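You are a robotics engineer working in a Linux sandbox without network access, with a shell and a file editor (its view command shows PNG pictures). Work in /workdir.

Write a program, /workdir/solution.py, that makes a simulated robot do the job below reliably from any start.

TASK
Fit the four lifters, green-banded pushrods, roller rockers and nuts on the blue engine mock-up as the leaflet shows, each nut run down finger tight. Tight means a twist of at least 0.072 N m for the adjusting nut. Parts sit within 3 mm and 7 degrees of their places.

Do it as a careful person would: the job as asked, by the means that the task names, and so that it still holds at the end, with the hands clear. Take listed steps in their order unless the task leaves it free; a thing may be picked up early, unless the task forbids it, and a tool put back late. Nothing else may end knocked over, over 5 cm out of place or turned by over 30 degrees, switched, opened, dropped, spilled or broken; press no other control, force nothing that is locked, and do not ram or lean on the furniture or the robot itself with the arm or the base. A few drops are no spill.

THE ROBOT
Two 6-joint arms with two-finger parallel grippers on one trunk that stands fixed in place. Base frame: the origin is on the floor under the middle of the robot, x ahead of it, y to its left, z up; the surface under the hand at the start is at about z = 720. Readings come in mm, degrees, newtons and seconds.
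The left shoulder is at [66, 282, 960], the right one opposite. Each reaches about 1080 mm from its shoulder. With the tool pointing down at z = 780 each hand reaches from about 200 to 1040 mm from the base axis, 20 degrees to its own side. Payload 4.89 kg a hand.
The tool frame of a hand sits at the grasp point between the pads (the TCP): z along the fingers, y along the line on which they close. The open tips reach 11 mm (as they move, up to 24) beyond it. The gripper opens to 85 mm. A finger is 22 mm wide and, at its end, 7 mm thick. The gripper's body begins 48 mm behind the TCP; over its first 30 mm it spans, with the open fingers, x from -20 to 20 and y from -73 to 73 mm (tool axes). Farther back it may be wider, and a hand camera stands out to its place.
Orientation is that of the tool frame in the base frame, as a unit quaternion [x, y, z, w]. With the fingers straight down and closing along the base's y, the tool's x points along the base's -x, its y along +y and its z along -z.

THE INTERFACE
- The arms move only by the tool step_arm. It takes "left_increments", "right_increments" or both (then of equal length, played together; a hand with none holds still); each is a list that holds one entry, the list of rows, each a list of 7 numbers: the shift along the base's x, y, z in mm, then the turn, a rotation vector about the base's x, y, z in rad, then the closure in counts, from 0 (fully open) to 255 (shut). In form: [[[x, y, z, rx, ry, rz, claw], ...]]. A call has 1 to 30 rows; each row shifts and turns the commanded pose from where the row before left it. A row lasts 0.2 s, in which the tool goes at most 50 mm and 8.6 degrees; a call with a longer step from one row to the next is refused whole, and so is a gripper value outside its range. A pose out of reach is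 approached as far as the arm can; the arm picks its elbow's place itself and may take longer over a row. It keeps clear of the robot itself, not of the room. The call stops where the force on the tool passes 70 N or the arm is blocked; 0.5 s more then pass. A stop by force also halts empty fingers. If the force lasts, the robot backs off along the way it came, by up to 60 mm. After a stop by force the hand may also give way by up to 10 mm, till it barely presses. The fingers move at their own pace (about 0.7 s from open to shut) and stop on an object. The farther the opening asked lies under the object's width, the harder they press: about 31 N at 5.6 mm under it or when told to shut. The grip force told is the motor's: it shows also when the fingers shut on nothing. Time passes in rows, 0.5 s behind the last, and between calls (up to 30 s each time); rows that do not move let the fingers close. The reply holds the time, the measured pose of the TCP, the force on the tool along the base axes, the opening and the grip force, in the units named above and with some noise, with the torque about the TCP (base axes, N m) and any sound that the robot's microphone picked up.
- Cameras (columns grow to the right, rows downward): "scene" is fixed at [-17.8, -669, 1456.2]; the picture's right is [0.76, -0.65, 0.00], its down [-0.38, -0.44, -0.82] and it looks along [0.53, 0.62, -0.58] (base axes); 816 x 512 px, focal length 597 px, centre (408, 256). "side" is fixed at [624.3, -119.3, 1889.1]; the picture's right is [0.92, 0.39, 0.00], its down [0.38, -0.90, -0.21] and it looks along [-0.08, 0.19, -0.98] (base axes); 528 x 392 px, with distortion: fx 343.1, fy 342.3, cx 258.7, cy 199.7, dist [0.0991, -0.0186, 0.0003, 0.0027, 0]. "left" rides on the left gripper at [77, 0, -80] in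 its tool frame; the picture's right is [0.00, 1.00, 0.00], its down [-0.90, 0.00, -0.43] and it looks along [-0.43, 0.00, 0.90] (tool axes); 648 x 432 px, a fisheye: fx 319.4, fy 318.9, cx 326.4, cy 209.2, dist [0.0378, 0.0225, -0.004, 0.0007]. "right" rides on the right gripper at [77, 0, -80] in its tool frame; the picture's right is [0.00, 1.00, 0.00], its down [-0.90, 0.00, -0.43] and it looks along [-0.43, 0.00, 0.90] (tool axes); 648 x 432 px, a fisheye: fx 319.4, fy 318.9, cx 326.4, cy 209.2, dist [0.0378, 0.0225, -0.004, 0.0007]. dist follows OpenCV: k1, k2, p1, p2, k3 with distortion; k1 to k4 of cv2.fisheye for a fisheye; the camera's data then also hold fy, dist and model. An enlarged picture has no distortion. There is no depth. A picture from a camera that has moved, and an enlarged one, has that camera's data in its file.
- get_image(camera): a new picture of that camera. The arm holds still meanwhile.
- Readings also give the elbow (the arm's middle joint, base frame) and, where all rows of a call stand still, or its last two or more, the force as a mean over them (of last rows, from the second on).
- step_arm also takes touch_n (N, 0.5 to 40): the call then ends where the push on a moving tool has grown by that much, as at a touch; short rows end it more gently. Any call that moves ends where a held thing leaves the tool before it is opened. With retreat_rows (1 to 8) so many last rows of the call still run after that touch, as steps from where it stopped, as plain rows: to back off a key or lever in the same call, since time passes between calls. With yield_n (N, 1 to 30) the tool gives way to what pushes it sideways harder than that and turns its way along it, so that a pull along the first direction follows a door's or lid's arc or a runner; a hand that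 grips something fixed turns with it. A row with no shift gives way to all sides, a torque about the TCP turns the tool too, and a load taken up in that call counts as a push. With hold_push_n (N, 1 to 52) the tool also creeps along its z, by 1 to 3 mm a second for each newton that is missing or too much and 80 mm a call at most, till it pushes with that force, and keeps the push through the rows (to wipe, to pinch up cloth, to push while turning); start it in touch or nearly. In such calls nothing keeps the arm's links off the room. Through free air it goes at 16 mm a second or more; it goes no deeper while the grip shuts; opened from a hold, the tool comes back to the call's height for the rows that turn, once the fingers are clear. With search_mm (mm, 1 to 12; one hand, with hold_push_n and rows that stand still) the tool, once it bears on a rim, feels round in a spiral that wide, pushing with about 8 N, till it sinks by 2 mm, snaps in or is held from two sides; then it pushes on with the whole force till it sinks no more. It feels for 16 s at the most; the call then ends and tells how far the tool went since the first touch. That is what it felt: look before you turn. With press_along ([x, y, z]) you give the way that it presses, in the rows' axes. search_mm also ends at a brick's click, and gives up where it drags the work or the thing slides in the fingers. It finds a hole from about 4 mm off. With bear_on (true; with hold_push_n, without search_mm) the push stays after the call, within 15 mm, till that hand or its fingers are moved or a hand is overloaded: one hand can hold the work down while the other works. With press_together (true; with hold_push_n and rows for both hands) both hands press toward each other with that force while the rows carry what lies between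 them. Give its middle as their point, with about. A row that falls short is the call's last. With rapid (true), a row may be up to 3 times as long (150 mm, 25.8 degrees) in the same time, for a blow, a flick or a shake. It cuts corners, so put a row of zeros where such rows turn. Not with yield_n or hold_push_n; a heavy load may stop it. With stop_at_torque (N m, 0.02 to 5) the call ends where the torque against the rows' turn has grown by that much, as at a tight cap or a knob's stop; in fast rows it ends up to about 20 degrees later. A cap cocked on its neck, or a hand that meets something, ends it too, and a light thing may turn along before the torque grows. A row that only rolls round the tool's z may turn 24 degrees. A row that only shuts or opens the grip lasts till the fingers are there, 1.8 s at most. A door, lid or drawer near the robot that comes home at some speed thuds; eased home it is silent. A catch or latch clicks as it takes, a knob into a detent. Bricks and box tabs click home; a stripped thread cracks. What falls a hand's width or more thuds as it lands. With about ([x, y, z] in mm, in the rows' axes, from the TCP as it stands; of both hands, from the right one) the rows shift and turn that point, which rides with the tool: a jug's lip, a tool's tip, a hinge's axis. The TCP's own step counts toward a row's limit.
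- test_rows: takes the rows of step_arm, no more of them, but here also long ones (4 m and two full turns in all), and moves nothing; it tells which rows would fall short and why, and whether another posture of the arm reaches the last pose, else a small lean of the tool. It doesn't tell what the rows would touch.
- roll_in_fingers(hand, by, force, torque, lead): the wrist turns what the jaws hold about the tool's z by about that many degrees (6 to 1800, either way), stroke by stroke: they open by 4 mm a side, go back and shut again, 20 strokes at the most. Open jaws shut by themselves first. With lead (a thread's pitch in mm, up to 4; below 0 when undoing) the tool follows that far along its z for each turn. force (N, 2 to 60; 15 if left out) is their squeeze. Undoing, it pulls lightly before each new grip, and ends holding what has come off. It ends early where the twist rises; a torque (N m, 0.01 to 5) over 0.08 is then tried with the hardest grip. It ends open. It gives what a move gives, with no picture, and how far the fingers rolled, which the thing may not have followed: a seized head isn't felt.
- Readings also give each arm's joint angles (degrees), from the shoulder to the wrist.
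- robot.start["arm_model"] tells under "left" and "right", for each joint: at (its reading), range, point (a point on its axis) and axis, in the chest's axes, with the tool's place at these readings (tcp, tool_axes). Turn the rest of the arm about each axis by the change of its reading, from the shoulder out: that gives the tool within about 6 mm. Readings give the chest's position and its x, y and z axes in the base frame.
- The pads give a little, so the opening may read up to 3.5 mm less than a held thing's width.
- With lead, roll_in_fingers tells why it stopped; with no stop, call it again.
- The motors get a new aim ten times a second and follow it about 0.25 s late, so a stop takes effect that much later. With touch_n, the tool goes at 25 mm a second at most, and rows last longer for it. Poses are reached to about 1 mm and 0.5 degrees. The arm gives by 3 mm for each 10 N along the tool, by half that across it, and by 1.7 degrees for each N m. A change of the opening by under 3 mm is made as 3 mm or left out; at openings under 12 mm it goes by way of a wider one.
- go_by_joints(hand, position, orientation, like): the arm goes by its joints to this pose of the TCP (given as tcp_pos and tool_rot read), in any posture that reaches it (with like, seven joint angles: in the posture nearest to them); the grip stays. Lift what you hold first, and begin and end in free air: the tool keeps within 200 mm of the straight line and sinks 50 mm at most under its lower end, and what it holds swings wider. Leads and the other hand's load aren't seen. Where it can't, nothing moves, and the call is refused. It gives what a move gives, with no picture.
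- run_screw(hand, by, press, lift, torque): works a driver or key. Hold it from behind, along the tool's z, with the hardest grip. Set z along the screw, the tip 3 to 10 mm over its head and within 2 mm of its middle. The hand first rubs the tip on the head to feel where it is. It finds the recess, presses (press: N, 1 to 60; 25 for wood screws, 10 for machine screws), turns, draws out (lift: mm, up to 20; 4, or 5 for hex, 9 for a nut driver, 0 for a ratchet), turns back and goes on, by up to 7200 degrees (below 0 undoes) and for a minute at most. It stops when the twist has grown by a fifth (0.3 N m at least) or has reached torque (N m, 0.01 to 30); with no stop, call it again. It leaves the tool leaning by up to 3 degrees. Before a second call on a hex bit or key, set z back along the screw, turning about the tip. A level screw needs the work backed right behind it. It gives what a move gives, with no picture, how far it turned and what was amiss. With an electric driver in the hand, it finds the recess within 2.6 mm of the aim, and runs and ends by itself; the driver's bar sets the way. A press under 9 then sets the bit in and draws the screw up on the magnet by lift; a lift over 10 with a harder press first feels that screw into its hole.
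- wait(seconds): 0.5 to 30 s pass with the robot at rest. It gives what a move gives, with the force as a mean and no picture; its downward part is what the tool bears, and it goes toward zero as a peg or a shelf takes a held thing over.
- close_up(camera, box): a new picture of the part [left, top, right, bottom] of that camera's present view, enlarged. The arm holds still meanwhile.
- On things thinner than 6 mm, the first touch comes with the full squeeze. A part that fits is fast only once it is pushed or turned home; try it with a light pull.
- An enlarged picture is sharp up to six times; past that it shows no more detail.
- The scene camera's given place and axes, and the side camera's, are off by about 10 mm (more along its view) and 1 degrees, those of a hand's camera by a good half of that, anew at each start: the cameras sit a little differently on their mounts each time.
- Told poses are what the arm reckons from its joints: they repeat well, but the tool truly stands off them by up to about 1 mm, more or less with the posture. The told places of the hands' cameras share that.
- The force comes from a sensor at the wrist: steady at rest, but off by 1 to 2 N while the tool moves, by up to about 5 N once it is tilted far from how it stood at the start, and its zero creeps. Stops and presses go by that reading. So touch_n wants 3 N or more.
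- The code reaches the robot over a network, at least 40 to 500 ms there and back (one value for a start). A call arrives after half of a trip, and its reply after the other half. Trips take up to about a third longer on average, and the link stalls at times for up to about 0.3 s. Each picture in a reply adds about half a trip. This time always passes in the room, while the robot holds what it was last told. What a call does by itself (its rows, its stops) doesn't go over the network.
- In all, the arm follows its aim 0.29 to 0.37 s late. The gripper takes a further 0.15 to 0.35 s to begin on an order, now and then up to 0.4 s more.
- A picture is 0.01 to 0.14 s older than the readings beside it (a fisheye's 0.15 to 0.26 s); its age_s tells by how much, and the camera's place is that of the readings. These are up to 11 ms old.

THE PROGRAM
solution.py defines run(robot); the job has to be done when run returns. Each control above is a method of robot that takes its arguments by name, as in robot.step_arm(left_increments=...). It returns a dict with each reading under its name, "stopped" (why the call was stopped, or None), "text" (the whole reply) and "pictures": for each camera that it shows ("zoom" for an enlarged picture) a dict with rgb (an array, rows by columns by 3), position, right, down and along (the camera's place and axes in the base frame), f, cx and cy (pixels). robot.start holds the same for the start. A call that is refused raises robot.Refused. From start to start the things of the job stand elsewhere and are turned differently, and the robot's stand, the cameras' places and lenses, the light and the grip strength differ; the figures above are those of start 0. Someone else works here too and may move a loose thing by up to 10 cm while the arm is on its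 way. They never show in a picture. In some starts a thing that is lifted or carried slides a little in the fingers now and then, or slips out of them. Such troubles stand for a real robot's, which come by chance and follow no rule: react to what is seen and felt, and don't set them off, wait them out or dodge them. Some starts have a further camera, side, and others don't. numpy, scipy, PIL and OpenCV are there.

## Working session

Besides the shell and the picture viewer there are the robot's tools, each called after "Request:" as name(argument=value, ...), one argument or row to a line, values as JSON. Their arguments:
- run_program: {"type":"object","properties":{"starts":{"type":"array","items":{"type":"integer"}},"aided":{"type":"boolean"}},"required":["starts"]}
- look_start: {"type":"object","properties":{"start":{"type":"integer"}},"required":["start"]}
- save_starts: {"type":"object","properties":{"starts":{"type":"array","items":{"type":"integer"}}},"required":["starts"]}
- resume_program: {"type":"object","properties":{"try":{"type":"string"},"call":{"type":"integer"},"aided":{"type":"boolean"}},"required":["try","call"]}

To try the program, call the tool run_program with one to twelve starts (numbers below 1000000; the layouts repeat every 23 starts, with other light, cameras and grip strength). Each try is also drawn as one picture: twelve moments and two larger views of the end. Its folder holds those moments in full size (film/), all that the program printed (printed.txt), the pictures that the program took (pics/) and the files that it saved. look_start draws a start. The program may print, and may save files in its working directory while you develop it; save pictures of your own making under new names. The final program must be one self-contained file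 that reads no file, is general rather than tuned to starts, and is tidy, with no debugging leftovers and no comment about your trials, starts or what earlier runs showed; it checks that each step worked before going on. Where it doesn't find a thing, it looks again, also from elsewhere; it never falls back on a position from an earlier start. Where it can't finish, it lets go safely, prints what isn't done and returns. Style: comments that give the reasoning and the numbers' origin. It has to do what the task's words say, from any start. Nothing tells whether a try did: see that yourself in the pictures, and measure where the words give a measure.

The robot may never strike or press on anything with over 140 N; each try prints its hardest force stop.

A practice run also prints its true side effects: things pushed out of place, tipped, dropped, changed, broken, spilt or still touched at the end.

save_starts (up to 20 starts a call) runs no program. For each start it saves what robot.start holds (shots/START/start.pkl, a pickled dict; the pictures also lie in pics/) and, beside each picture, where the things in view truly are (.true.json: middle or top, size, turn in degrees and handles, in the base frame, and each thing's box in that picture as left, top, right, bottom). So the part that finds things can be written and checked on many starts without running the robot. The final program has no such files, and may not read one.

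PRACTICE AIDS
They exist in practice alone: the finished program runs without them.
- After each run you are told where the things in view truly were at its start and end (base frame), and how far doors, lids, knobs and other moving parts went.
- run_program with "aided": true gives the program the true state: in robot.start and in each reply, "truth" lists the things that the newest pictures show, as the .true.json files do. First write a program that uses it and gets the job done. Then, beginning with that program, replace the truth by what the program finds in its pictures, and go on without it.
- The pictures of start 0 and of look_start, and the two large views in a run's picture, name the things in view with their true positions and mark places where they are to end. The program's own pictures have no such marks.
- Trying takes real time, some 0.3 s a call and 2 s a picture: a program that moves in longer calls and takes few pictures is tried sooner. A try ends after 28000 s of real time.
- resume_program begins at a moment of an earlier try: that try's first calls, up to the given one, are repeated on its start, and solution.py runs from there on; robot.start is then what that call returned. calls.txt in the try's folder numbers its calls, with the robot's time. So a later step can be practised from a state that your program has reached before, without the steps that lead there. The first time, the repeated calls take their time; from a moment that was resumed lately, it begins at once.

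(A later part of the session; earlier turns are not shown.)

```bash
cd /workdir && cat src/h_edges.py src/i_engine.py
```

```text
# ------------------------------------------------------------------- matching shapes to pictures

def shades(rgb):
    """Brightness and warmth as logarithms, so that edges in the shade count like lit ones."""
    r, g, b = np.moveaxis(np.log(rgb + np.float32(12)), -1, 0)
    return np.dstack([(r + g + b) / 3, 0.7 * (r - b)])


def golden(rgb):
    """From 0 to 1. Gold has next to no blue in it, while wood has over half as much as green."""
    r, g, b = np.moveaxis(rgb, -1, 0)
    return np.clip((0.52 - (b + 2) / (g + 1)) / 0.3, 0, 1) * (r > 0.8 * g)


def green(rgb):
    r, g, b = np.moveaxis(rgb, -1, 0)
    return (g > 1.1 * r + 3) & (g > 1.2 * b + 3)


def red(rgb):
    r, g, b = np.moveaxis(rgb, -1, 0)
    return (r > 2.2 * g + 5) & (r > 2.2 * b + 5)


def gilding(rgb):
    """How golden each pixel is, and how much it glares: gold turns white where it mirrors a lamp."""
    rgb = cv2.GaussianBlur(np.float32(rgb), (0, 0), 1)
    return np.dstack([golden(rgb), np.clip((rgb[..., 1] - 170) / 120, 0, 1)])


def tint(colour, views, points, screens):
    """For each point, the share of the pictures showing it in which it has that colour."""
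    total, looks = np.zeros(len(points)), np.full(len(points), 0.3)
    for view in views:
        seen = view.shows(points, screens)
        total[seen] += colour(view.colours(points[seen]))
        looks[seen] += 1
    return total / looks


class Edges:
    """A picture's edges, indexed so that the nearest one of a given direction is had at once."""

    DIRECTIONS = 12

    def __init__(self, channels):
        smooth = np.atleast_3d(cv2.GaussianBlur(channels, (0, 0), 1.3))
        slopes = np.stack(np.gradient(smooth, axis=(1, 0)), -1)
        slope = np.take_along_axis(slopes, norm(slopes).argmax(2)[..., None, None], 2)[:, :, 0]
        strength = norm(slope)
        # Cameras differ in grain and contrast, so an edge has to be 1.6 to 3.2 times the grain.
        grain = max(np.median(strength), 0.03 * strength.max())
        dx, dy = np.int16(np.moveaxis(slope, -1, 0) * 100 / grain).copy()
        v, u = np.nonzero(cv2.Canny(dx, dy, 160, 320, L2gradient=True))
        kept = np.sort(np.argsort(-strength[v, u])[:2 ** 16 - 1])  # 16 bits keep the index small
        v, u = v[kept], u[kept]
        pixels, across = np.column_stack([u, v]), unit(slope[v, u])
        profile = [ndimage.map_coordinates(strength, (pixels + k * across).T[::-1], order=1)
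                   for k in (-1, 0, 1)]
        # The last point, far outside the picture, stands for no edge at all.
        self.points = np.float32(np.vstack([pixels + summit(*profile)[:, None] * across, (1e4, 1e4)]))
        self.nearest = np.zeros((self.DIRECTIONS, *strength[::2, ::2].shape), np.uint16)
        for nearest, direction in zip(self.nearest, ring(1, 0, 2 * self.DIRECTIONS)):
            # The directions lie 15 degrees apart; 17 to either side lets them overlap.
            chosen = np.flatnonzero(np.abs(across @ direction[:2]) > np.cos(np.radians(17)))
            owner = np.full(nearest.shape, -1)
            owner[v[chosen] // 2, u[chosen] // 2] = chosen
            _, labels = cv2.distanceTransformWithLabels(np.uint8(owner < 0), cv2.DIST_L2, 3,
                                                        labelType=cv2.DIST_LABEL_PIXEL)
            nearest[:] = np.append(len(pixels), owner[owner >= 0])[labels]


def edge_misses(view, channels, points, tangents):
    """How far the nearest like-directed edge lies from each point: in all, and straight across."""
    if channels not in view.cache:
        view.cache[channels] = Edges(channels(view.rgb))
    edges, pixels = view.cache[channels], view.project(points)
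    along = unit(view.project(points + tangents) - pixels)
    direction = np.rint(np.arctan2(along[..., 0], -along[..., 1]) * edges.DIRECTIONS / np.pi)
    u, v = np.moveaxis(np.clip(pixels + 0.5, 0, view.size - 1).astype(int) // 2, -1, 0)
    miss = edges.points[edges.nearest[direction.astype(int) % edges.DIRECTIONS, v, u]] - pixels
    across = miss[..., 0] * along[..., 1] - miss[..., 1] * along[..., 0]
    beside = np.maximum(np.abs(np.sum(miss * along, -1)) - 2, 0)  # the index is 2 pixels coarse
    size = (points - view.eye) @ view.frame[:3, 2] / view.focal[0]
    return np.hypot(across, beside) * size, across * size, view.within(pixels)


def creases(points, tangents, face, other=None, radius=0.0):
    """Edge samples. One shows where either of its faces does; a radius makes it a round flank."""
    columns = np.broadcast_arrays(points, unit(tangents), face, face if other is None else other)
    return np.column_stack([*columns, np.full(len(points), radius)])


def straight(corners, spacing, face=Z):
    """Edge samples along a chain of corners."""
    corners, result = np.asarray(corners, float), []
    for a, b in zip(corners, corners[1:]):
        count = max(1, round(norm(b - a) / spacing))
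        result.append(creases(a + np.outer((np.arange(count) + 0.5) / count, b - a), b - a, face))
    return np.vstack(result)


def rim(radius, z, count, face=Z, outer=False, at=(0, 0)):
    """A circle round an upright axis. An outer one also shows with the flank that it borders."""
    out = ring(1, 0, count)
    return creases(radius * out + (*at, z), np.cross(Z, out), face, out if outer else None)


def flanks(radius, zs, count, at=(0, 0)):
    """The two outlines of an upright cylinder."""
    points = np.linspace((*at, zs[0]), (*at, zs[1]), 2 * count + 1)[1::2]
    return np.vstack([creases(points, way, X, -X, radius) for way in (Z, -Z)])


def dome(radius, z):
    """The outline of a ball at the end of a rod."""
    tangents = ring(1, 0, 12)
    return creases(np.tile(z * Z, (12, 1)), tangents, np.cross(tangents, z * Z), radius=radius)


def rectangle(xs, ys, z, spacing):
    return straight([(xs[i], ys[j], z) for i, j in ((0, 0), (1, 0), (1, 1), (0, 1), (0, 0))], spacing)


def prism(profile):
    """A body whose profile runs anticlockwise in the x-z plane; y gives its half width there."""
    profile, edges = np.array(profile, float), []
    ahead = np.roll(profile, -1, 0)
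    faces = unit(np.cross(Y, ahead - profile))
    for a, b, face, before in zip(profile, ahead, faces, np.roll(faces, 1, 0)):
        for side in (1, -1):
            line = straight(np.array([a, b]) * (1, side, 1), 5)
            edges.append(creases(line[:, :3], line[:, 3:6], face, side * Y))
        if (b - a) @ before < 0:
            edges.append(creases(a * [(1, 0.6, 1), (1, -0.6, 1)], Y, face, before))
    return np.vstack(edges)


def hexagon(across_flats, zs):
    corners = ring(across_flats / np.sqrt(3), 0, 6)
    flats = (corners + np.roll(corners, -1, 0)) / 2
    return np.vstack([creases(corners + z * Z, Z, flats, np.roll(flats, 1, 0))
                      for z in np.linspace(*zs, 5)[1:-1]]
                     + [creases(flats + z * Z, np.cross(Z, flats), flats, end) for z, end in zip(zs, (None, Z))])


class Shape:
    """The edges by which a thing is known. Gold things are matched by their outline alone."""

    def __init__(self, *edges, channels=shades):
        edges, self.channels = np.vstack(edges), channels
        self.points, self.tangents, self.face, self.other = np.split(edges[:, :12], 4, 1)
        self.radii = edges[:, 12:]

    def compare(self, view, frames, screens):
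        """For each frame and sample: its place, the way across, the misses, and if it shows."""
        axes, origins = frames[:, :3, :3], frames[:, None, :3, 3]
        sight = unit((view.eye - origins) @ axes - self.points)
        first, second = (np.sum(sight * face, -1) > 0 for face in (self.face, self.other))
        across = unit(np.cross(sight, self.tangents))
        offsets, across, tangents = (vectors @ axes.transpose(0, 2, 1) for vectors in
                                     (self.points + self.radii * across, across, self.tangents))
        distance, miss, shown = edge_misses(view, self.channels, origins + offsets, tangents)
        shown &= first ^ second if self.channels is gilding else first | second
        shown &= np.abs(np.sum(sight * self.tangents, -1)) < 0.97
        shown[shown] = ~hidden(view.eye, (origins + offsets)[shown], [*screens, *view.fingers])
        return offsets, across, distance, miss, shown

    def shares(self, views, frames, screens, tolerance):
        """For each frame, the share of the edges in view that the pictures bear out."""
        found, shown = 0.0, 0.0
        for view in views:
            _, _, distance, _, visible = self.compare(view, frames, screens)
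            found += np.sum(visible * np.exp(-(distance / tolerance) ** 2 / 2), 1)
            shown += np.sum(visible, 1)
        return found / np.maximum(shown, 0.3 * len(self.points))

    def score(self, views, frame, screens=(), tolerance=0.7):
        """How well a frame fits, from 0 (no better than frames beside it) to 1."""
        beside = [shift(*way) @ frame @ turn(frame[2, :3], 35 * (-1) ** k) for k, way in enumerate(ring(5, 0, 8))]
        share, *chance = self.shares(views, np.array([frame, *beside]), screens, tolerance)
        return (share - np.mean(chance)) / (1 - np.mean(chance))

    def fit(self, views, frames, screens=(), reach=4.0, free=(1, 1, 1, 1, 1, 1), axes=np.eye(3)):
        """Draws guessed frames onto the edges, dropping the worse; gives the best and its score.

        `free` tells whether a frame may shift along and turn about each of the axes.
        """
        frames = np.array(frames, float).reshape(-1, 4, 4)
        if not len(frames) or not views:
            return np.eye(4), 0.0
        extent = norm(self.points - self.points.mean(0)).mean()
        both = np.kron(np.eye(2), axes)
        damping = both * (0.3 * np.repeat([1, extent ** 2], 3) / np.maximum(free, 1e-7)) @ both.T
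        for tolerance in np.geomspace(reach, 0.45, 14):  # it narrows to about a pixel
            system, pull, found, shown = damping, 0.0, 0.0, 0.0
            for view in views:
                offsets, across, distance, miss, visible = self.compare(view, frames, screens)
                weight = visible * np.exp(-(distance / tolerance) ** 2 / 2)
                lever = np.concatenate([across, np.cross(offsets, across)], -1)
                weighted = (lever * weight[..., None]).transpose(0, 2, 1)
                system, pull = system + weighted @ lever, pull + weighted @ miss[..., None]
                found, shown = found + weight.sum(1), shown + visible.sum(1)
            steps = np.linalg.solve(system, pull)[..., 0]
            frames[:, :3, 3] += steps[:, :3]
            frames[:, :3, :3] = Rotation.from_rotvec(steps[:, 3:]).as_matrix() @ frames[:, :3, :3]
            if tolerance < 0.6 * reach:
                order = np.argsort(-found / np.maximum(shown, 0.3 * len(self.points)))
                frames = frames[order[:max(4, int(0.65 * len(frames)))]]
        best = frames[self.shares(views, frames, screens, 0.7).argmax()]
        return best, self.score(views, best, screens)

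    def offset(self, view, frame, screens):
        """How far, across the line of sight, one picture shows the thing beside a frame; and the score."""
        fitted, score = self.fit([view], frame, screens, 3, (1, 1, 0, 0, 0, 0), view.frame[:3, :3])
        return (fitted - frame)[:3, 3], score


def scan(views, frame, xs, ys, edges, yaws, screens, count):
    """Lays a level figure at every place and turn within a range; gives the likeliest frames."""
    step, level = 2.0, ring(1, 0, 24)[:12]
    xs, ys = np.arange(*xs, step), np.arange(*ys, step)
    grid = carry(frame, lattice(xs, ys, edges[:1, 2]))
    support, looks = np.zeros((12, len(grid)), np.float32), np.full(len(grid), 0.3, np.float32)
    for view in views:
        seen = view.shows(grid, screens)
        distance, _, _ = edge_misses(view, shades, grid[None, seen], (level @ frame[:3, :3].T)[:, None])
        support[:, seen] += np.exp(-(distance / 1.2) ** 2 / 2)
        looks[seen] += 1
    support -= 0.7 * support.mean(0)  # clutter has edges of all directions, and proves little
    pad = int(norm(edges[:, :2]).max() / step) + 2
    support = np.pad((support / looks).reshape(12, len(xs), len(ys)), ((0, 0), (pad, pad), (pad, pad)))
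    totals = np.zeros((len(yaws), len(xs), len(ys)), np.float32)
    # Summing the roots of its four sides favours a whole figure over one long straight edge.
    lengthwise = np.abs(edges[:, 3]) > np.abs(edges[:, 4])
    sides = 2 * lengthwise + (np.where(lengthwise, edges[:, 1], edges[:, 0]) > 0)
    for total, yaw in zip(totals, yaws):
        cells = np.rint(carry(turn(Z, yaw), edges[:, :3]) / step).astype(int) + pad
        cells[:, 2] = np.abs(carry(turn(Z, yaw), edges[:, 3:6]) @ level.T).argmax(1)
        for side in (cells[sides == k] for k in np.unique(sides)):
            backing = sum(support[k, i:i + len(xs), j:j + len(ys)] for i, j, k in side)
            total += np.sqrt(np.maximum(backing, 0) / len(side))
    best = totals.max(0)
    peaks = np.argwhere((best == ndimage.maximum_filter(best, 7)) & (best > 0))
    peaks = sorted(map(tuple, peaks), key=lambda cell: -best[cell])[:count]
    return [frame @ shift(xs[i], ys[j]) @ turn(Z, yaws[totals[:, i, j].argmax()]) for i, j in peaks]


# ---------------------------------------------------------------------------- finding the engine

def on_bench(x, y, yaw):
    return shift(x, y, BENCH_Z) @ turn(Z, yaw)


def find_blue_engine(views):
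    """The engine's frame to about 20 mm and 10 degrees: where its block covers the most blue."""
    maps = []
    for view in views:
        r, g, b = np.moveaxis(cv2.blur(view.rgb, (3, 3))[::3, ::3].astype(np.float32), -1, 0)
        # A miss counts little, as an arm may be in the way.
        maps.append(np.where((b > 1.6 * r + 5) & (b > 1.25 * g), 1, -0.4).astype(np.float32))
    corners = np.array([solid.corners() for solid in (*BLUE_BLOCK, HEAD)])

    def blue_area(place):  # in square mm; the head is not blue, and hides some of the block
        frame, total = on_bench(*place), 0.0
        for view, blue in zip(views, maps):
            painted = np.zeros(blue.shape, np.float32)
            outlines = np.clip(view.project(carry(frame, corners)) / 3, -999, 999)
            for outline, colour in zip(np.int32(16 * outlines), (1, 1, 0)):
                cv2.fillConvexPoly(painted, cv2.convexHull(outline), colour, shift=4)
            total += np.vdot(painted, blue) * (3 * norm(frame[:3, 3] - view.eye) / view.focal[0]) ** 2
        return total

    # All of the bench within the arms' reach is tried coarsely, and the best places ever more finely.
    places = lattice(np.arange(300, 950, 40), np.arange(-700, 700, 40), np.arange(-80, 81, 40))
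    best = sorted(places, key=blue_area)[-4:]
    for size in (16, 8, 4):
        best = [max(place + size * lattice(*[np.arange(-2, 3)] * 3), key=blue_area) for place in best]
    place = max(best, key=blue_area)
    return on_bench(*place), blue_area(place)


# The two guide plates are flat and distinct, so they are looked for first. The base plate with its
# bolts, the studs, the valves and the bores then pin the frame down.
GUIDE_EDGES = np.vstack(
    [straight([(-34, y, 225), (10, y, 225)], 5) for y in (-88, -22, 22, 88)]
    + [straight([(-34, y + dy, 225), (-25, y + dy, 225)], 4) for y in STATIONS for dy in (-4.3, 4.3)]
    + [straight([(-24.4, y - half, 225), (-24.4, y + half, 225)], 3)
       for y, half in [(55, 9), (-55, 9), *zip(STATIONS, [4] * 4)]])
ENGINE_SHAPE = Shape(
    GUIDE_EDGES, rectangle((-93, 122.5), (-145, 145), 8, 14),
    *[rim(7.7, 9, 12, at=(x, y)) for x in (-82, 112) for y in (-134, 134)],
    *[flanks(5.3, (240, 270), 4, (0, y)) for y in STATIONS],
    *[rim(radius, z, 12, at=(x, y)) for y in STATIONS for x, radius, z in
      ((VALVE_X, 4.1, 266.2), (VALVE_X, 14.5, 260.6), (0, 4, 275.8), (BORE_X, 11.5, 74.5))])
ENGINE_SCREENS = [solid.grown(-1) for solid in (HEAD, *BLUE_BLOCK)]
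ENGINE_SCREENS += [post(VALVE_X, y, 13.5, (215, 256)) for y in STATIONS]


def engine_in(view, guess):
    """Where one picture shows the engine, with the camera's errors left in; or None."""
    frames = [frame for lift in range(-21, 22, 7) for frame in scan(
        [view], shift(z=lift) @ guess, (-90, 60), (-140, 140), GUIDE_EDGES, np.arange(-15, 16, 1.5), [], 2)]
    frame, _ = ENGINE_SHAPE.fit([view], frames)
    frame, score = ENGINE_SHAPE.fit([view], frame, placed(frame, ENGINE_SCREENS), reach=3)
    return frame if score > 0.45 else None  # false fits stay under 0.3


def calibrate(sightings):
    """The camera's true seat and the engine's frame that together explain all (view, frame) pairs."""
    marks = []
    for view, frame in sightings:
        shown = ENGINE_SHAPE.compare(view, frame[None], placed(frame, ENGINE_SCREENS))[-1][0]
        marks.append((view, ENGINE_SHAPE.points[shown], view.project(carry(frame, ENGINE_SHAPE.points[shown]))))

    def unpack(x):
        return pose(x[:3], spin(np.radians(x[3:6]))), shift(z=x[6]) @ on_bench(*x[7:])

    def misses(x):
        mount, engine = unpack(x)
        seen = [view.project(carry(view.told @ inverse(view.told @ mount) @ engine, points)) - pixels
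                for view, points, pixels in marks]
        # The usual errors of the seat and of the bench's height hold what the views leave open.
        return np.append(np.vstack(seen) / 12, x[:7] / (4, 4, 8, 0.5, 0.5, 0.5, 0.7))

    first = sightings[0][1]
    return unpack(least_squares(misses, [0] * 7 + [*first[:2, 3], heading(first)]).x)
```

```bash
cd /workdir && cat src/k_scene.py
```

```text
# ----------------------------------------------------------------- what is known of the bench

class Thing:
    """A board or a part, where it was last seen. A fitted part also has its station."""

    def __init__(self, kind, frame, score=1.0, station=None):
        self.kind, self.frame, self.score, self.station = kind, frame, score, station
        self.is_tight = False

    @property
    def middle(self):
        return carry(self.frame, self.kind.middle)

    @property
    def solids(self):
        return placed(self.frame, self.kind.solids)


@functools.cache
def skin(kind):
    return Cloud([(solid.surface(4), 0) for solid in kind.solids])


class Scene:
    """The engine and the things around it."""

    FLOORS = (0, 9, 19, 30)  # the bench, the base plate or peg board, the tray and the stand
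    # Where parts are looked for (x, y, floors): round the engine, and on it.
    AROUND, UPON = ((-200, 330), (-560, 560), FLOORS), ((-90, 110), (-130, 130), (66, 76, 224, 236, 262))
    # The least scores of a part in the survey, from close by, and among the fixtures' clips and plugs.
    LIKELY, SURE, CERTAIN = 0.36, 0.55, 0.65

    def __init__(self, engine):
        self.engine, self.things = engine, []
        self.mirages = []  # things that a closer look did not bear out
        self.doubted = []  # where things seemed to be gone; if the survey finds them there, they stay

    def solids(self, but=()):
        """All that an arm has to keep clear of."""
        solids = [*ENGINE, *FIXTURES, BENCH]
        # Till a board is found, all of its span is avoided up to the top of what stands on it.
        solids += [box((-150, 220), np.add(board.ys, (30, -30)), (0, top))
                   for board, top in ((STAND, 185), (PUMP_TRAY, 60)) if not self.loose(board)]
        return (placed(self.engine, solids) + TRUNK
                + [solid for thing in self.things if thing not in but for solid in thing.solids])

    def screens(self, but=()):
        """What hides things, a little shrunk so as not to hide what rests on it."""
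        solids = placed(self.engine, [*ENGINE, *FIXTURES[1:5]])
        solids += [solid for thing in self.things if thing not in but for solid in thing.solids]
        return [solid.grown(-0.5) for solid in solids]

    def loose(self, kind):
        return [thing for thing in self.things if thing.kind is kind and thing.station is None]

    def fitted(self, kind):
        return [thing for thing in self.things if thing.kind is kind and thing.station is not None]

    def lacking(self, kind):
        return len(STATIONS) - sum(thing.is_tight or kind is not NUT for thing in self.fitted(kind))

    def progress(self):
        return sum(1 + thing.is_tight for kind in STEPS for thing in self.fitted(kind))

    def neighbour(self, thing):
        """The nearest loose part that may be moved, if it is within the hand's half width; or None."""
        others = [(norm((other.middle - thing.middle)[:2]), other)
                  for kind in STEPS for other in self.loose(kind) if other is not thing]
        return min([(80, None), *others], key=lambda pair: pair[0])[1]

    def is_complete(self):
        """Whether all is accounted for: sixteen parts, two red-banded rods and three boards."""
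        return len(self.things) >= 21

    def at(self, kind, station):
        """The part that is fitted at a station, or else one as it would sit there."""
        return next((thing for thing in self.fitted(kind) if thing.station == station),
                    Thing(kind, self.engine @ shift(y=station) @ kind.seat, station=station))

    def open_stations(self, kind):
        return [y for y in STATIONS if self.at(kind, y) not in self.things]

    def supports(self, but=()):
        """What a part may rest on. The fixtures are left out: their plugs and bolts look like nuts."""
        return Room(placed(self.engine, [*ENGINE, BENCH])
                    + [solid for thing in self.things if thing not in but for solid in thing.solids])

    def footing(self, thing, room):
        """How far a part would have to sink to rest on something; below 0 if it is sunk in."""
        drops = np.arange(-8, 12, 0.5)
        free = [room.clearance(skin(thing.kind), shift(z=-drop) @ thing.frame, 2) > -0.5 for drop in drops]
        return drops[np.flatnonzero(free)[-1]] - 0.25 if any(free) else -np.inf

    def candidates(self, kind, search, groups, but=()):
        """A thing for each group of guesses that leads to a likely fit in a possible place."""
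        room, clutter, found = self.supports(but), Room(placed(self.engine, FIXTURES)), []
        for frames in groups:
            middle = carry(frames[0], kind.middle)
            if any(norm(thing.middle - middle) < 6 and thing.score > 0.6 for thing in found):
                continue
            marks = carry(frames[0], kind.shape.points[::6])
            views = [view for view in search.views if len(view.shows(marks, search.screens)) > len(marks) / 3]
            if not any(norm(view.eye - views[0].eye) > 20 for view in views):  # depth takes two eyes
                continue
            frame, _ = kind.fit(views, frames, search.screens)
            thing = Thing(kind, frame, kind.shape.score(views, frame, search.screens, 1.0))
            least = self.LIKELY if clutter.distances(thing.middle[None]).min() > 3 else self.CERTAIN
            if thing.score > least and kind.is_tinted(views, frame, search.screens):
                # A real part neither floats nor is sunk into something, but for the survey's error.
                if -6 < room.clearance(skin(kind), frame) < 10 or abs(self.footing(thing, room)) < 8:
                    found.append(thing)
        return found

    def admit(self, things):
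        """Takes in the likeliest of the things, as many as are missing, and none within another.

        The more often a closer look has found nothing at a place, the higher a score it takes there.
        """
        for thing in sorted(things, key=lambda thing: -thing.score):
            parts = [t for t in self.things if isinstance(t.kind, Part)]
            room = Room(TRUNK + [solid for part in parts for solid in part.solids])
            letdowns = sum(m.kind is thing.kind and norm(m.middle - thing.middle) < 12 for m in self.mirages)
            if (sum(part.kind is thing.kind for part in parts) < 4
                    and (not letdowns or thing.score > 0.5 + 0.1 * letdowns)
                    and room.distances(thing.middle[None]).min() > 1.5
                    and room.clearance(skin(thing.kind), thing.frame) > -6):
                self.things.append(thing)

    def take_stock(self, views):
        """Finds all loose things anew. Those known by colour come first, and then hide others."""
        self.things = [t for t in self.things if t.station is not None or isinstance(t.kind, Board)]
        for board in (STAND, PEG_BOARD, PUMP_TRAY):
            frame, score = board.locate(views, self.engine, self.screens(self.things))
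            if score > 0.25:
                self.things = [t for t in self.things if t.kind is not board] + [Thing(board, frame, score)]

        def search(patch):
            return Search(views, self.screens(), self.engine, *patch)

        holes = [stand.frame @ shift(*hole) for stand in self.loose(STAND) for hole in ROD_HOLES]
        self.admit([rod for kind in (GREEN_ROD, RED_ROD) for rod in
                    self.candidates(kind, search(self.AROUND), map(kind.in_stand, holes), self.loose(STAND))])
        # A quick round takes what is plain to see. A part that is propped up or half hidden ranks
        # lower among the guesses, so a second round tries four times as many. The engine comes last.
        rounds = [(self.SURE, self.AROUND), (self.LIKELY, (*self.AROUND, 4)), (self.LIKELY, self.UPON)]
        for (least, patch), kinds in itertools.product(rounds, ([GREEN_ROD], [ROCKER], [LIFTER, NUT])):
            self.admit([thing for kind in kinds if len(self.loose(kind)) < len(self.open_stations(kind))
                        for thing in self.candidates(kind, search(patch), kind.guesses(search(patch)))
                        if thing.score > least])

    def holders(self, thing):
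        """The thing itself, and the stand if the thing is in one of its holes."""
        return [thing] + [stand for stand in self.loose(STAND) if abs(thing.frame[2, 2]) > 0.98
                          and Room(stand.solids).clearance(skin(thing.kind), thing.frame) < -8]

    def measure(self, thing, views):
        """Finds a part again in close pictures, wherever near it may be; tells whether it did."""
        x, y, z = carry(inverse(self.engine), thing.middle)
        floors = self.FLOORS if z < 60 else z - np.array([8, 16, 25])
        search = Search(views, self.screens([thing]), self.engine, (x - 70, x + 70), (y - 70, y + 70), floors)
        groups = [[thing.frame], *thing.kind.guesses(search)]
        fellows = [other.middle for other in self.things if other.kind is thing.kind and other is not thing]
        found = [other for other in self.candidates(thing.kind, search, groups, self.holders(thing))
                 if other.score > self.SURE and all(norm(other.middle - fellow) > 6 for fellow in fellows)]
        if found:
            best = max(found, key=lambda other: other.score - norm(other.middle - thing.middle) / 300)
            thing.frame, thing.score = best.frame, best.score
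            drop = self.footing(thing, self.supports([thing]))
            if abs(drop) < 4 and thing.kind is not ROCKER:  # the rocker's solids are too coarse for this
                thing.frame = shift(z=-drop) @ thing.frame
        return bool(found)

    def moved_thing(self, view):
        """A loose thing that the picture ought to show well, and does not; or None."""
        for thing in self.things:
            if thing.station is None and all(norm(thing.middle - place) > 6 for place in self.doubted):
                _, _, distance, _, shown = thing.kind.shape.compare(view, thing.frame[None], self.screens([thing]))
                is_sharp = norm(thing.middle - view.eye) < min(450, view.focal[0])  # a pixel a mm
                play = 7 if isinstance(thing.kind, Rod) else 2.5  # rods sway in their holes
                if is_sharp and shown.mean() > 0.33 and np.mean(distance[shown] < play) < 0.4:
                    self.doubted.append(thing.middle)
                    return thing
        return None

    def depth_in_seat(self, thing, views, engine):
        """How far a part is screwed down (0 but for nuts), if the pictures show it at its station.

        Otherwise None. The limits are the task's, widened by what the pictures may be off.
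        """
        kind = thing.kind
        seat = engine @ shift(y=thing.station) @ kind.seat
        guesses = [shift(z=-depth) @ seat @ about for depth in np.arange(0, kind.run + 1, 3.5)
                   for about in kind.turns[:4]]
        # A rocker's outline tells its roll poorly, and the stud leaves it none.
        frame, score = kind.shape.fit(views, guesses, self.screens([thing]), 3, (1, 1, 1, kind is not ROCKER, 1, 1))
        miss = (frame - seat)[:3, 3]
        depth = np.clip(-miss[2], 0, kind.run)
        lean = turned(frame, seat) if kind is ROCKER else angle(frame[:3, 2], seat[:3, 2])
        is_there = score > (0.3 if kind is ROCKER else 0.47)  # rockers in a row blur each other's outlines
        return depth if is_there and norm(miss + depth * Z) < 4.5 and lean < 7.5 else None

    def revise(self, thing, depth):
        """Notes what was seen at a station."""
        self.things = [other for other in self.things if other is not thing] + [thing] * (depth is not None)
        if depth is not None:
            thing.frame = self.engine @ shift(y=thing.station, z=-depth) @ thing.kind.seat
            thing.is_tight = thing.is_tight and depth > thing.kind.run - 2.5
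```

```bash
cd /workdir && cp -r src tmp/src_041 && cat src/*.py > solution.py && md5sum solution.py
```

```text
f7f3d83acc18583df0ab2c5f4bc341a1  solution.py
```

Request:
run_program(
  starts=[690,691,693,697,698,699,702,703],
)

```text
start 690: the program ran to its end; ended at 4142 s after 1236 calls; force stops 0; side effects: none; picture: runs/041_start690/film.png
truly, at the start (base frame, mm): solid lifter middle [396.0, 212.0, 731.0], turned -102.0 degrees; green-banded pushrod middle [620.0, 316.0, 809.0], turned -93.0 degrees; roller rocker middle [611.0, -148.0, 741.0], turned 92.0 degrees; solid lifter middle [362.0, 354.0, 745.0], turned 62.0 degrees; green-banded pushrod middle [615.0, 220.0, 809.0], turned -93.0 degrees; roller rocker middle [480.0, -376.0, 739.0], turned 15.0 degrees; solid lifter middle [586.0, 353.0, 745.0], turned 37.0 degrees; green-banded pushrod middle [685.0, 313.0, 809.0], turned -93.0 degrees; roller rocker middle [706.0, -55.0, 739.0], turned 163.0 degrees; solid lifter middle [439.0, 310.0, 745.0], turned -71.0 degrees; green-banded pushrod middle [682.0, 265.0, 809.0], turned -93.0 degrees; roller rocker middle [713.0, -161.0, 739.0], turned 137.0 degrees; adjusting nut middle [382.0, -144.0, 728.0], turned -13.0 degrees; adjusting nut middle [697.0, -304.0, 728.0], turned -57.0 degrees; adjusting nut middle [416.0, -310.0, 740.0], turned -107.0 degrees; adjusting nut middle [650.0, -342.0, 728.0], turned -44.0 degrees
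truly, at the end (base frame, mm): solid lifter middle [465.0, -56.0, 791.0], turned 56.0 degrees; green-banded pushrod middle [479.0, -14.0, 894.0], turned -105.0 degrees; roller rocker middle [520.0, 96.0, 981.0], turned 178.0 degrees; solid lifter middle [465.0, -14.0, 791.0], turned 171.0 degrees; green-banded pushrod middle [479.0, 96.0, 894.0], turned -167.0 degrees; roller rocker middle [520.0, -14.0, 981.0], turned 179.0 degrees; solid lifter middle [465.0, 96.0, 791.0], turned 84.0 degrees; green-banded pushrod middle [479.0, 54.0, 894.0], turned -103.0 degrees; roller rocker middle [520.0, -56.0, 981.0], turned 178.0 degrees; solid lifter middle [465.0, 54.0, 791.0], turned -70.0 degrees; green-banded pushrod middle [480.0, -56.0, 894.0], turned -105.0 degrees; roller rocker middle [520.0, 54.0, 981.0], turned 179.0 degrees; adjusting nut middle [518.0, -56.0, 999.0], turned -151.0 degrees; adjusting nut middle [518.0, 54.0, 999.0], turned 51.0 degrees; adjusting nut middle [518.0, 96.0, 999.0], turned 49.0 degrees; adjusting nut middle [518.0, -14.0, 999.0], turned 14.0 degrees
Trying again, as the right hand stopped in a narrow place: stopped in row 8 (right hand): the held thing left the tool; the commanded pose is now the measured one.
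Trying again, as a nut is no longer where it was seen.
Trying again, as the right arm stopped on its way: stopped in row 9 (right hand): the held thing left the tool; the commanded pose is now the measured one.
All sixteen parts are fitted, and the nuts are tight.

start 691: the program ran to its end; ended at 3205 s after 1027 calls; force stops 0; side effects: none; picture: runs/041_start691/film.png
truly, at the start (base frame, mm): solid lifter middle [460.0, -84.0, 745.0], turned -133.0 degrees; green-banded pushrod middle [620.0, 73.0, 809.0], turned -90.0 degrees; roller rocker middle [525.0, -453.0, 751.0], turned 164.0 degrees; solid lifter middle [736.0, -72.0, 745.0], turned -3.0 degrees; green-banded pushrod middle [619.0, -23.0, 809.0], turned -90.0 degrees; roller rocker middle [482.0, -614.0, 739.0], turned 147.0 degrees; solid lifter middle [730.0, 73.0, 745.0], turned -99.0 degrees; green-banded pushrod middle [685.0, 72.0, 809.0], turned -90.0 degrees; roller rocker middle [755.0, -203.0, 739.0], turned 134.0 degrees; solid lifter middle [755.0, 116.0, 745.0], turned -57.0 degrees; green-banded pushrod middle [685.0, 25.0, 809.0], turned -90.0 degrees; roller rocker middle [558.0, -628.0, 739.0], turned 11.0 degrees; adjusting nut middle [464.0, -187.0, 733.0], turned -120.0 degrees; adjusting nut middle [774.0, -353.0, 728.0], turned -29.0 degrees; adjusting nut middle [735.0, -374.0, 728.0], turned -35.0 degrees; adjusting nut middle [453.0, -227.0, 728.0], turned -2.0 degrees
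truly, at the end (base frame, mm): solid lifter middle [515.0, -154.0, 791.0], turned -57.0 degrees; green-banded pushrod middle [529.0, -196.0, 894.0], turned -90.0 degrees; roller rocker middle [570.0, -196.0, 981.0], turned 180.0 degrees; solid lifter middle [515.0, -306.0, 791.0], turned -48.0 degrees; green-banded pushrod middle [529.0, -264.0, 894.0], turned -106.0 degrees; roller rocker middle [570.0, -154.0, 981.0], turned 180.0 degrees; solid lifter middle [515.0, -264.0, 791.0], turned 23.0 degrees; green-banded pushrod middle [529.0, -154.0, 894.0], turned -105.0 degrees; roller rocker middle [570.0, -306.0, 981.0], turned -180.0 degrees; solid lifter middle [515.0, -196.0, 791.0], turned 32.0 degrees; green-banded pushrod middle [529.0, -306.0, 894.0], turned -89.0 degrees; roller rocker middle [570.0, -264.0, 980.0], turned -179.0 degrees; adjusting nut middle [568.0, -264.0, 998.0], turned -14.0 degrees; adjusting nut middle [568.0, -196.0, 999.0], turned 65.0 degrees; adjusting nut middle [568.0, -154.0, 999.0], turned 81.0 degrees; adjusting nut middle [568.0, -306.0, 999.0], turned 85.0 degrees
Trying again, as the right hand stopped in a narrow place: stopped in row 6 (right hand): the held thing left the tool; the commanded pose is now the measured one.
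All sixteen parts are fitted, and the nuts are tight.

start 693: the program ran to its end; ended at 4412 s after 1321 calls; force stops 0; side effects: none; picture: runs/041_start693/film.png
truly, at the start (base frame, mm): solid lifter middle [724.0, 256.0, 745.0], turned -28.0 degrees; green-banded pushrod middle [612.0, 374.0, 809.0], turned -90.0 degrees; roller rocker middle [731.0, -68.0, 739.0], turned -30.0 degrees; solid lifter middle [424.0, 390.0, 745.0], turned 90.0 degrees; green-banded pushrod middle [612.0, 278.0, 809.0], turned -90.0 degrees; roller rocker middle [495.0, -346.0, 738.0], turned -70.0 degrees; solid lifter middle [462.0, 233.0, 745.0], turned 102.0 degrees; green-banded pushrod middle [677.0, 374.0, 809.0], turned -90.0 degrees; roller rocker middle [748.0, 27.0, 739.0], turned 34.0 degrees; solid lifter middle [543.0, 408.0, 745.0], turned -138.0 degrees; green-banded pushrod middle [677.0, 326.0, 809.0], turned -90.0 degrees; roller rocker middle [783.0, -132.0, 739.0], turned -158.0 degrees; adjusting nut middle [597.0, -97.0, 732.0], turned 112.0 degrees; adjusting nut middle [413.0, -128.0, 728.0], turned 76.0 degrees; adjusting nut middle [640.0, -110.0, 740.0], turned -61.0 degrees; adjusting nut middle [486.0, -117.0, 740.0], turned -106.0 degrees
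truly, at the end (base frame, mm): solid lifter middle [515.0, -6.0, 791.0], turned -166.0 degrees; green-banded pushrod middle [529.0, 36.0, 894.0], turned -105.0 degrees; roller rocker middle [570.0, 104.0, 981.0], turned 180.0 degrees; solid lifter middle [515.0, 104.0, 791.0], turned 75.0 degrees; green-banded pushrod middle [529.0, 104.0, 894.0], turned -121.0 degrees; roller rocker middle [570.0, 146.0, 981.0], turned 179.0 degrees; solid lifter middle [515.0, 146.0, 791.0], turned 178.0 degrees; green-banded pushrod middle [529.0, 146.0, 894.0], turned -118.0 degrees; roller rocker middle [570.0, 36.0, 981.0], turned 180.0 degrees; solid lifter middle [515.0, 36.0, 791.0], turned -34.0 degrees; green-banded pushrod middle [529.0, -6.0, 894.0], turned -88.0 degrees; roller rocker middle [570.0, -6.0, 981.0], turned -180.0 degrees; adjusting nut middle [568.0, -6.0, 999.0], turned -84.0 degrees; adjusting nut middle [568.0, 36.0, 999.0], turned 65.0 degrees; adjusting nut middle [568.0, 146.0, 999.0], turned 49.0 degrees; adjusting nut middle [568.0, 104.0, 999.0], turned -1.0 degrees
Trying again, as the left hand stopped in a narrow place: stopped in row 9 (left hand): the held thing left the tool; the commanded pose is now the measured one.
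Trying again, as the right arm stopped on its way: stopped in row 20 (right hand): the held thing left the tool; the commanded pose is now the measured one.
Trying again, as the left hand stopped in a narrow place: stopped in row 7 (left hand): the held thing left the tool; the commanded pose is now the measured one.
Trying again, as the right arm stopped on its way: stopped in row 12 (right hand): the held thing left the tool; the commanded pose is now the measured one.
All sixteen parts are fitted, and the nuts are tight.

start 697: the program ran to its end; ended at 3705 s after 1168 calls; force stops 0; side effects: none; picture: runs/041_start697/film.png
truly, at the start (base frame, mm): solid lifter middle [846.0, 71.0, 745.0], turned -174.0 degrees; green-banded pushrod middle [704.0, 156.0, 809.0], turned -98.0 degrees; roller rocker middle [733.0, -290.0, 738.0], turned -161.0 degrees; solid lifter middle [709.0, 24.0, 751.0], turned 116.0 degrees; green-banded pushrod middle [691.0, 61.0, 809.0], turned -98.0 degrees; roller rocker middle [836.0, -200.0, 739.0], turned -61.0 degrees; solid lifter middle [674.0, 199.0, 745.0], turned -73.0 degrees; green-banded pushrod middle [768.0, 147.0, 809.0], turned -98.0 degrees; roller rocker middle [833.0, -455.0, 739.0], turned -67.0 degrees; solid lifter middle [561.0, -141.0, 745.0], turned -52.0 degrees; green-banded pushrod middle [761.0, 100.0, 809.0], turned -98.0 degrees; roller rocker middle [830.0, -143.0, 739.0], turned 26.0 degrees; adjusting nut middle [706.0, -503.0, 728.0], turned 53.0 degrees; adjusting nut middle [553.0, -239.0, 728.0], turned -6.0 degrees; adjusting nut middle [604.0, -472.0, 728.0], turned 92.0 degrees; adjusting nut middle [682.0, -386.0, 740.0], turned -150.0 degrees
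truly, at the end (base frame, mm): solid lifter middle [615.0, -164.0, 791.0], turned -97.0 degrees; green-banded pushrod middle [629.0, -96.0, 894.0], turned -104.0 degrees; roller rocker middle [670.0, -96.0, 981.0], turned -180.0 degrees; solid lifter middle [615.0, -206.0, 791.0], turned 88.0 degrees; green-banded pushrod middle [629.0, -206.0, 894.0], turned -106.0 degrees; roller rocker middle [670.0, -164.0, 981.0], turned 180.0 degrees; solid lifter middle [615.0, -96.0, 791.0], turned 48.0 degrees; green-banded pushrod middle [629.0, -54.0, 894.0], turned -105.0 degrees; roller rocker middle [670.0, -54.0, 981.0], turned 180.0 degrees; solid lifter middle [615.0, -54.0, 791.0], turned -53.0 degrees; green-banded pushrod middle [629.0, -164.0, 894.0], turned -105.0 degrees; roller rocker middle [670.0, -206.0, 981.0], turned -179.0 degrees; adjusting nut middle [668.0, -54.0, 999.0], turned 38.0 degrees; adjusting nut middle [668.0, -96.0, 999.0], turned -68.0 degrees; adjusting nut middle [668.0, -164.0, 999.0], turned 76.0 degrees; adjusting nut middle [668.0, -206.0, 999.0], turned 160.0 degrees
Trying again, as a peg board is no longer where it was seen.
All sixteen parts are fitted, and the nuts are tight.

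start 698: the program ran to its end; ended at 4028 s after 1155 calls; force stops 0; side effects: none; picture: runs/041_start698/film.png
truly, at the start (base frame, mm): solid lifter middle [775.0, 198.0, 745.0], turned 93.0 degrees; green-banded pushrod middle [684.0, 252.0, 809.0], turned -100.0 degrees; roller rocker middle [511.0, -448.0, 733.0], turned 2.0 degrees; solid lifter middle [490.0, 246.0, 745.0], turned 139.0 degrees; green-banded pushrod middle [667.0, 157.0, 809.0], turned -100.0 degrees; roller rocker middle [570.0, -409.0, 733.0], turned 140.0 degrees; solid lifter middle [504.0, 55.0, 745.0], turned 102.0 degrees; green-banded pushrod middle [748.0, 240.0, 809.0], turned -100.0 degrees; roller rocker middle [625.0, -456.0, 739.0], turned 12.0 degrees; solid lifter middle [813.0, 272.0, 745.0], turned 71.0 degrees; green-banded pushrod middle [739.0, 193.0, 809.0], turned -100.0 degrees; roller rocker middle [579.0, -203.0, 739.0], turned -24.0 degrees; adjusting nut middle [462.0, -27.0, 728.0], turned -169.0 degrees; adjusting nut middle [503.0, -112.0, 728.0], turned -89.0 degrees; adjusting nut middle [801.0, -344.0, 728.0], turned -35.0 degrees; adjusting nut middle [499.0, -77.0, 728.0], turned 18.0 degrees
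truly, at the end (base frame, mm): solid lifter middle [565.0, -106.0, 791.0], turned -148.0 degrees; green-banded pushrod middle [579.0, 4.0, 894.0], turned -105.0 degrees; roller rocker middle [620.0, 46.0, 980.0], turned 179.0 degrees; solid lifter middle [565.0, -64.0, 791.0], turned 94.0 degrees; green-banded pushrod middle [580.0, -65.0, 894.0], turned -16.0 degrees; roller rocker middle [620.0, 4.0, 981.0], turned -180.0 degrees; solid lifter middle [565.0, 4.0, 791.0], turned 130.0 degrees; green-banded pushrod middle [579.0, 46.0, 894.0], turned -104.0 degrees; roller rocker middle [620.0, -106.0, 981.0], turned 180.0 degrees; solid lifter middle [565.0, 46.0, 791.0], turned -168.0 degrees; green-banded pushrod middle [579.0, -106.0, 894.0], turned -104.0 degrees; roller rocker middle [620.0, -64.0, 981.0], turned 178.0 degrees; adjusting nut middle [618.0, 46.0, 998.0], turned -4.0 degrees; adjusting nut middle [618.0, -106.0, 999.0], turned 82.0 degrees; adjusting nut middle [618.0, 4.0, 999.0], turned 37.0 degrees; adjusting nut middle [618.0, -64.0, 999.0], turned 9.0 degrees
All sixteen parts are fitted, and the nuts are tight.

start 699: the program ran to its end; ended at 4558 s after 1349 calls; force stops 0; side effects: none; picture: runs/041_start699/film.png
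truly, at the start (base frame, mm): solid lifter middle [659.0, 203.0, 750.0], turned 178.0 degrees; green-banded pushrod middle [519.0, 249.0, 809.0], turned -46.0 degrees; roller rocker middle [850.0, 173.0, 737.0], turned -63.0 degrees; solid lifter middle [647.0, -100.0, 731.0], turned -41.0 degrees; green-banded pushrod middle [586.0, 181.0, 809.0], turned -46.0 degrees; roller rocker middle [878.0, -214.0, 751.0], turned -46.0 degrees; solid lifter middle [617.0, 351.0, 745.0], turned 62.0 degrees; green-banded pushrod middle [566.0, 295.0, 809.0], turned -46.0 degrees; roller rocker middle [866.0, -47.0, 741.0], turned 136.0 degrees; solid lifter middle [693.0, 325.0, 745.0], turned 121.0 degrees; green-banded pushrod middle [599.0, 261.0, 809.0], turned -46.0 degrees; roller rocker middle [947.0, 13.0, 739.0], turned -86.0 degrees; adjusting nut middle [664.0, -132.0, 728.0], turned -71.0 degrees; adjusting nut middle [885.0, -126.0, 740.0], turned -169.0 degrees; adjusting nut middle [1027.0, -55.0, 728.0], turned -7.0 degrees; adjusting nut middle [757.0, -131.0, 736.0], turned 11.0 degrees
truly, at the end (base frame, mm): solid lifter middle [722.0, -65.0, 791.0], turned -135.0 degrees; green-banded pushrod middle [654.0, 23.0, 894.0], turned -61.0 degrees; roller rocker middle [683.0, 52.0, 980.0], turned -135.0 degrees; solid lifter middle [692.0, -35.0, 791.0], turned 16.0 degrees; green-banded pushrod middle [732.0, -54.0, 894.0], turned -29.0 degrees; roller rocker middle [731.0, 4.0, 981.0], turned -135.0 degrees; solid lifter middle [614.0, 43.0, 791.0], turned 168.0 degrees; green-banded pushrod middle [624.0, 53.0, 894.0], turned -57.0 degrees; roller rocker middle [653.0, 82.0, 981.0], turned -135.0 degrees; solid lifter middle [644.0, 13.0, 791.0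], turned 137.0 degrees; green-banded pushrod middle [702.0, -24.0, 894.0], turned -59.0 degrees; roller rocker middle [761.0, -25.0, 981.0], turned -135.0 degrees; adjusting nut middle [652.0, 80.0, 999.0], turned 97.0 degrees; adjusting nut middle [730.0, 3.0, 999.0], turned 87.0 degrees; adjusting nut middle [759.0, -27.0, 999.0], turned 96.0 degrees; adjusting nut middle [681.0, 51.0, 999.0], turned 129.0 degrees
All sixteen parts are fitted, and the nuts are tight.

start 702: the program ran to its end; ended at 3633 s after 1081 calls; force stops 0; side effects: none; picture: runs/041_start702/film.png
truly, at the start (base frame, mm): solid lifter middle [417.0, 121.0, 745.0], turned 109.0 degrees; green-banded pushrod middle [652.0, 247.0, 809.0], turned -87.0 degrees; roller rocker middle [752.0, -311.0, 739.0], turned -114.0 degrees; solid lifter middle [732.0, 114.0, 745.0], turned 113.0 degrees; green-banded pushrod middle [657.0, 151.0, 809.0], turned -87.0 degrees; roller rocker middle [445.0, -75.0, 739.0], turned -79.0 degrees; solid lifter middle [748.0, 50.0, 745.0], turned 38.0 degrees; green-banded pushrod middle [717.0, 250.0, 809.0], turned -87.0 degrees; roller rocker middle [508.0, -412.0, 739.0], turned 105.0 degrees; solid lifter middle [463.0, -26.0, 745.0], turned -78.0 degrees; green-banded pushrod middle [719.0, 202.0, 809.0], turned -87.0 degrees; roller rocker middle [431.0, -291.0, 740.0], turned 22.0 degrees; adjusting nut middle [538.0, -201.0, 736.0], turned 154.0 degrees; adjusting nut middle [705.0, -96.0, 733.0], turned 97.0 degrees; adjusting nut middle [647.0, -411.0, 728.0], turned -72.0 degrees; adjusting nut middle [759.0, -219.0, 728.0], turned -119.0 degrees
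truly, at the end (base frame, mm): solid lifter middle [515.0, 46.0, 791.0], turned -161.0 degrees; green-banded pushrod middle [529.0, 4.0, 894.0], turned -99.0 degrees; roller rocker middle [570.0, -64.0, 981.0], turned 179.0 degrees; solid lifter middle [515.0, -64.0, 791.0], turned -141.0 degrees; green-banded pushrod middle [529.0, -64.0, 894.0], turned -150.0 degrees; roller rocker middle [570.0, -106.0, 981.0], turned -179.0 degrees; solid lifter middle [515.0, -106.0, 791.0], turned -158.0 degrees; green-banded pushrod middle [529.0, 46.0, 894.0], turned -105.0 degrees; roller rocker middle [570.0, 46.0, 981.0], turned 179.0 degrees; solid lifter middle [515.0, 4.0, 791.0], turned -62.0 degrees; green-banded pushrod middle [529.0, -106.0, 894.0], turned -106.0 degrees; roller rocker middle [570.0, 4.0, 981.0], turned -180.0 degrees; adjusting nut middle [568.0, 4.0, 999.0], turned 51.0 degrees; adjusting nut middle [568.0, -106.0, 999.0], turned 84.0 degrees; adjusting nut middle [568.0, 46.0, 999.0], turned 52.0 degrees; adjusting nut middle [568.0, -64.0, 999.0], turned 54.0 degrees
All sixteen parts are fitted, and the nuts are tight.

start 703: the program ran to its end; ended at 3085 s after 949 calls; force stops 0; side effects: none; picture: runs/041_start703/film.png
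truly, at the start (base frame, mm): solid lifter middle [537.0, -317.0, 731.0], turned 90.0 degrees; green-banded pushrod middle [711.0, -124.0, 809.0], turned -90.0 degrees; roller rocker middle [645.0, -589.0, 741.0], turned -100.0 degrees; solid lifter middle [528.0, -111.0, 745.0], turned -149.0 degrees; green-banded pushrod middle [712.0, -220.0, 809.0], turned -89.0 degrees; roller rocker middle [731.0, -593.0, 739.0], turned 9.0 degrees; solid lifter middle [683.0, -286.0, 753.0], turned 102.0 degrees; green-banded pushrod middle [776.0, -123.0, 809.0], turned -89.0 degrees; roller rocker middle [558.0, -798.0, 739.0], turned -90.0 degrees; solid lifter middle [753.0, -272.0, 745.0], turned 117.0 degrees; green-banded pushrod middle [776.0, -171.0, 809.0], turned -90.0 degrees; roller rocker middle [824.0, -557.0, 739.0], turned 100.0 degrees; adjusting nut middle [524.0, -675.0, 728.0], turned 41.0 degrees; adjusting nut middle [694.0, -702.0, 740.0], turned 120.0 degrees; adjusting nut middle [627.0, -784.0, 728.0], turned -78.0 degrees; adjusting nut middle [606.0, -703.0, 740.0], turned 163.0 degrees
truly, at the end (base frame, mm): solid lifter middle [615.0, -464.0, 791.0], turned -109.0 degrees; green-banded pushrod middle [629.0, -396.0, 894.0], turned -90.0 degrees; roller rocker middle [670.0, -396.0, 981.0], turned 179.0 degrees; solid lifter middle [615.0, -354.0, 791.0], turned -161.0 degrees; green-banded pushrod middle [629.0, -506.0, 894.0], turned -90.0 degrees; roller rocker middle [670.0, -506.0, 981.0], turned -180.0 degrees; solid lifter middle [615.0, -396.0, 791.0], turned 176.0 degrees; green-banded pushrod middle [629.0, -353.0, 894.0], turned -103.0 degrees; roller rocker middle [670.0, -354.0, 981.0], turned 179.0 degrees; solid lifter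 middle [615.0, -506.0, 791.0], turned 177.0 degrees; green-banded pushrod middle [630.0, -464.0, 894.0], turned -90.0 degrees; roller rocker middle [670.0, -464.0, 981.0], turned 178.0 degrees; adjusting nut middle [668.0, -464.0, 999.0], turned 146.0 degrees; adjusting nut middle [668.0, -506.0, 999.0], turned 126.0 degrees; adjusting nut middle [668.0, -354.0, 999.0], turned 52.0 degrees; adjusting nut middle [668.0, -396.0, 999.0], turned 50.0 degrees
All sixteen parts are fitted, and the nuts are tight.
```

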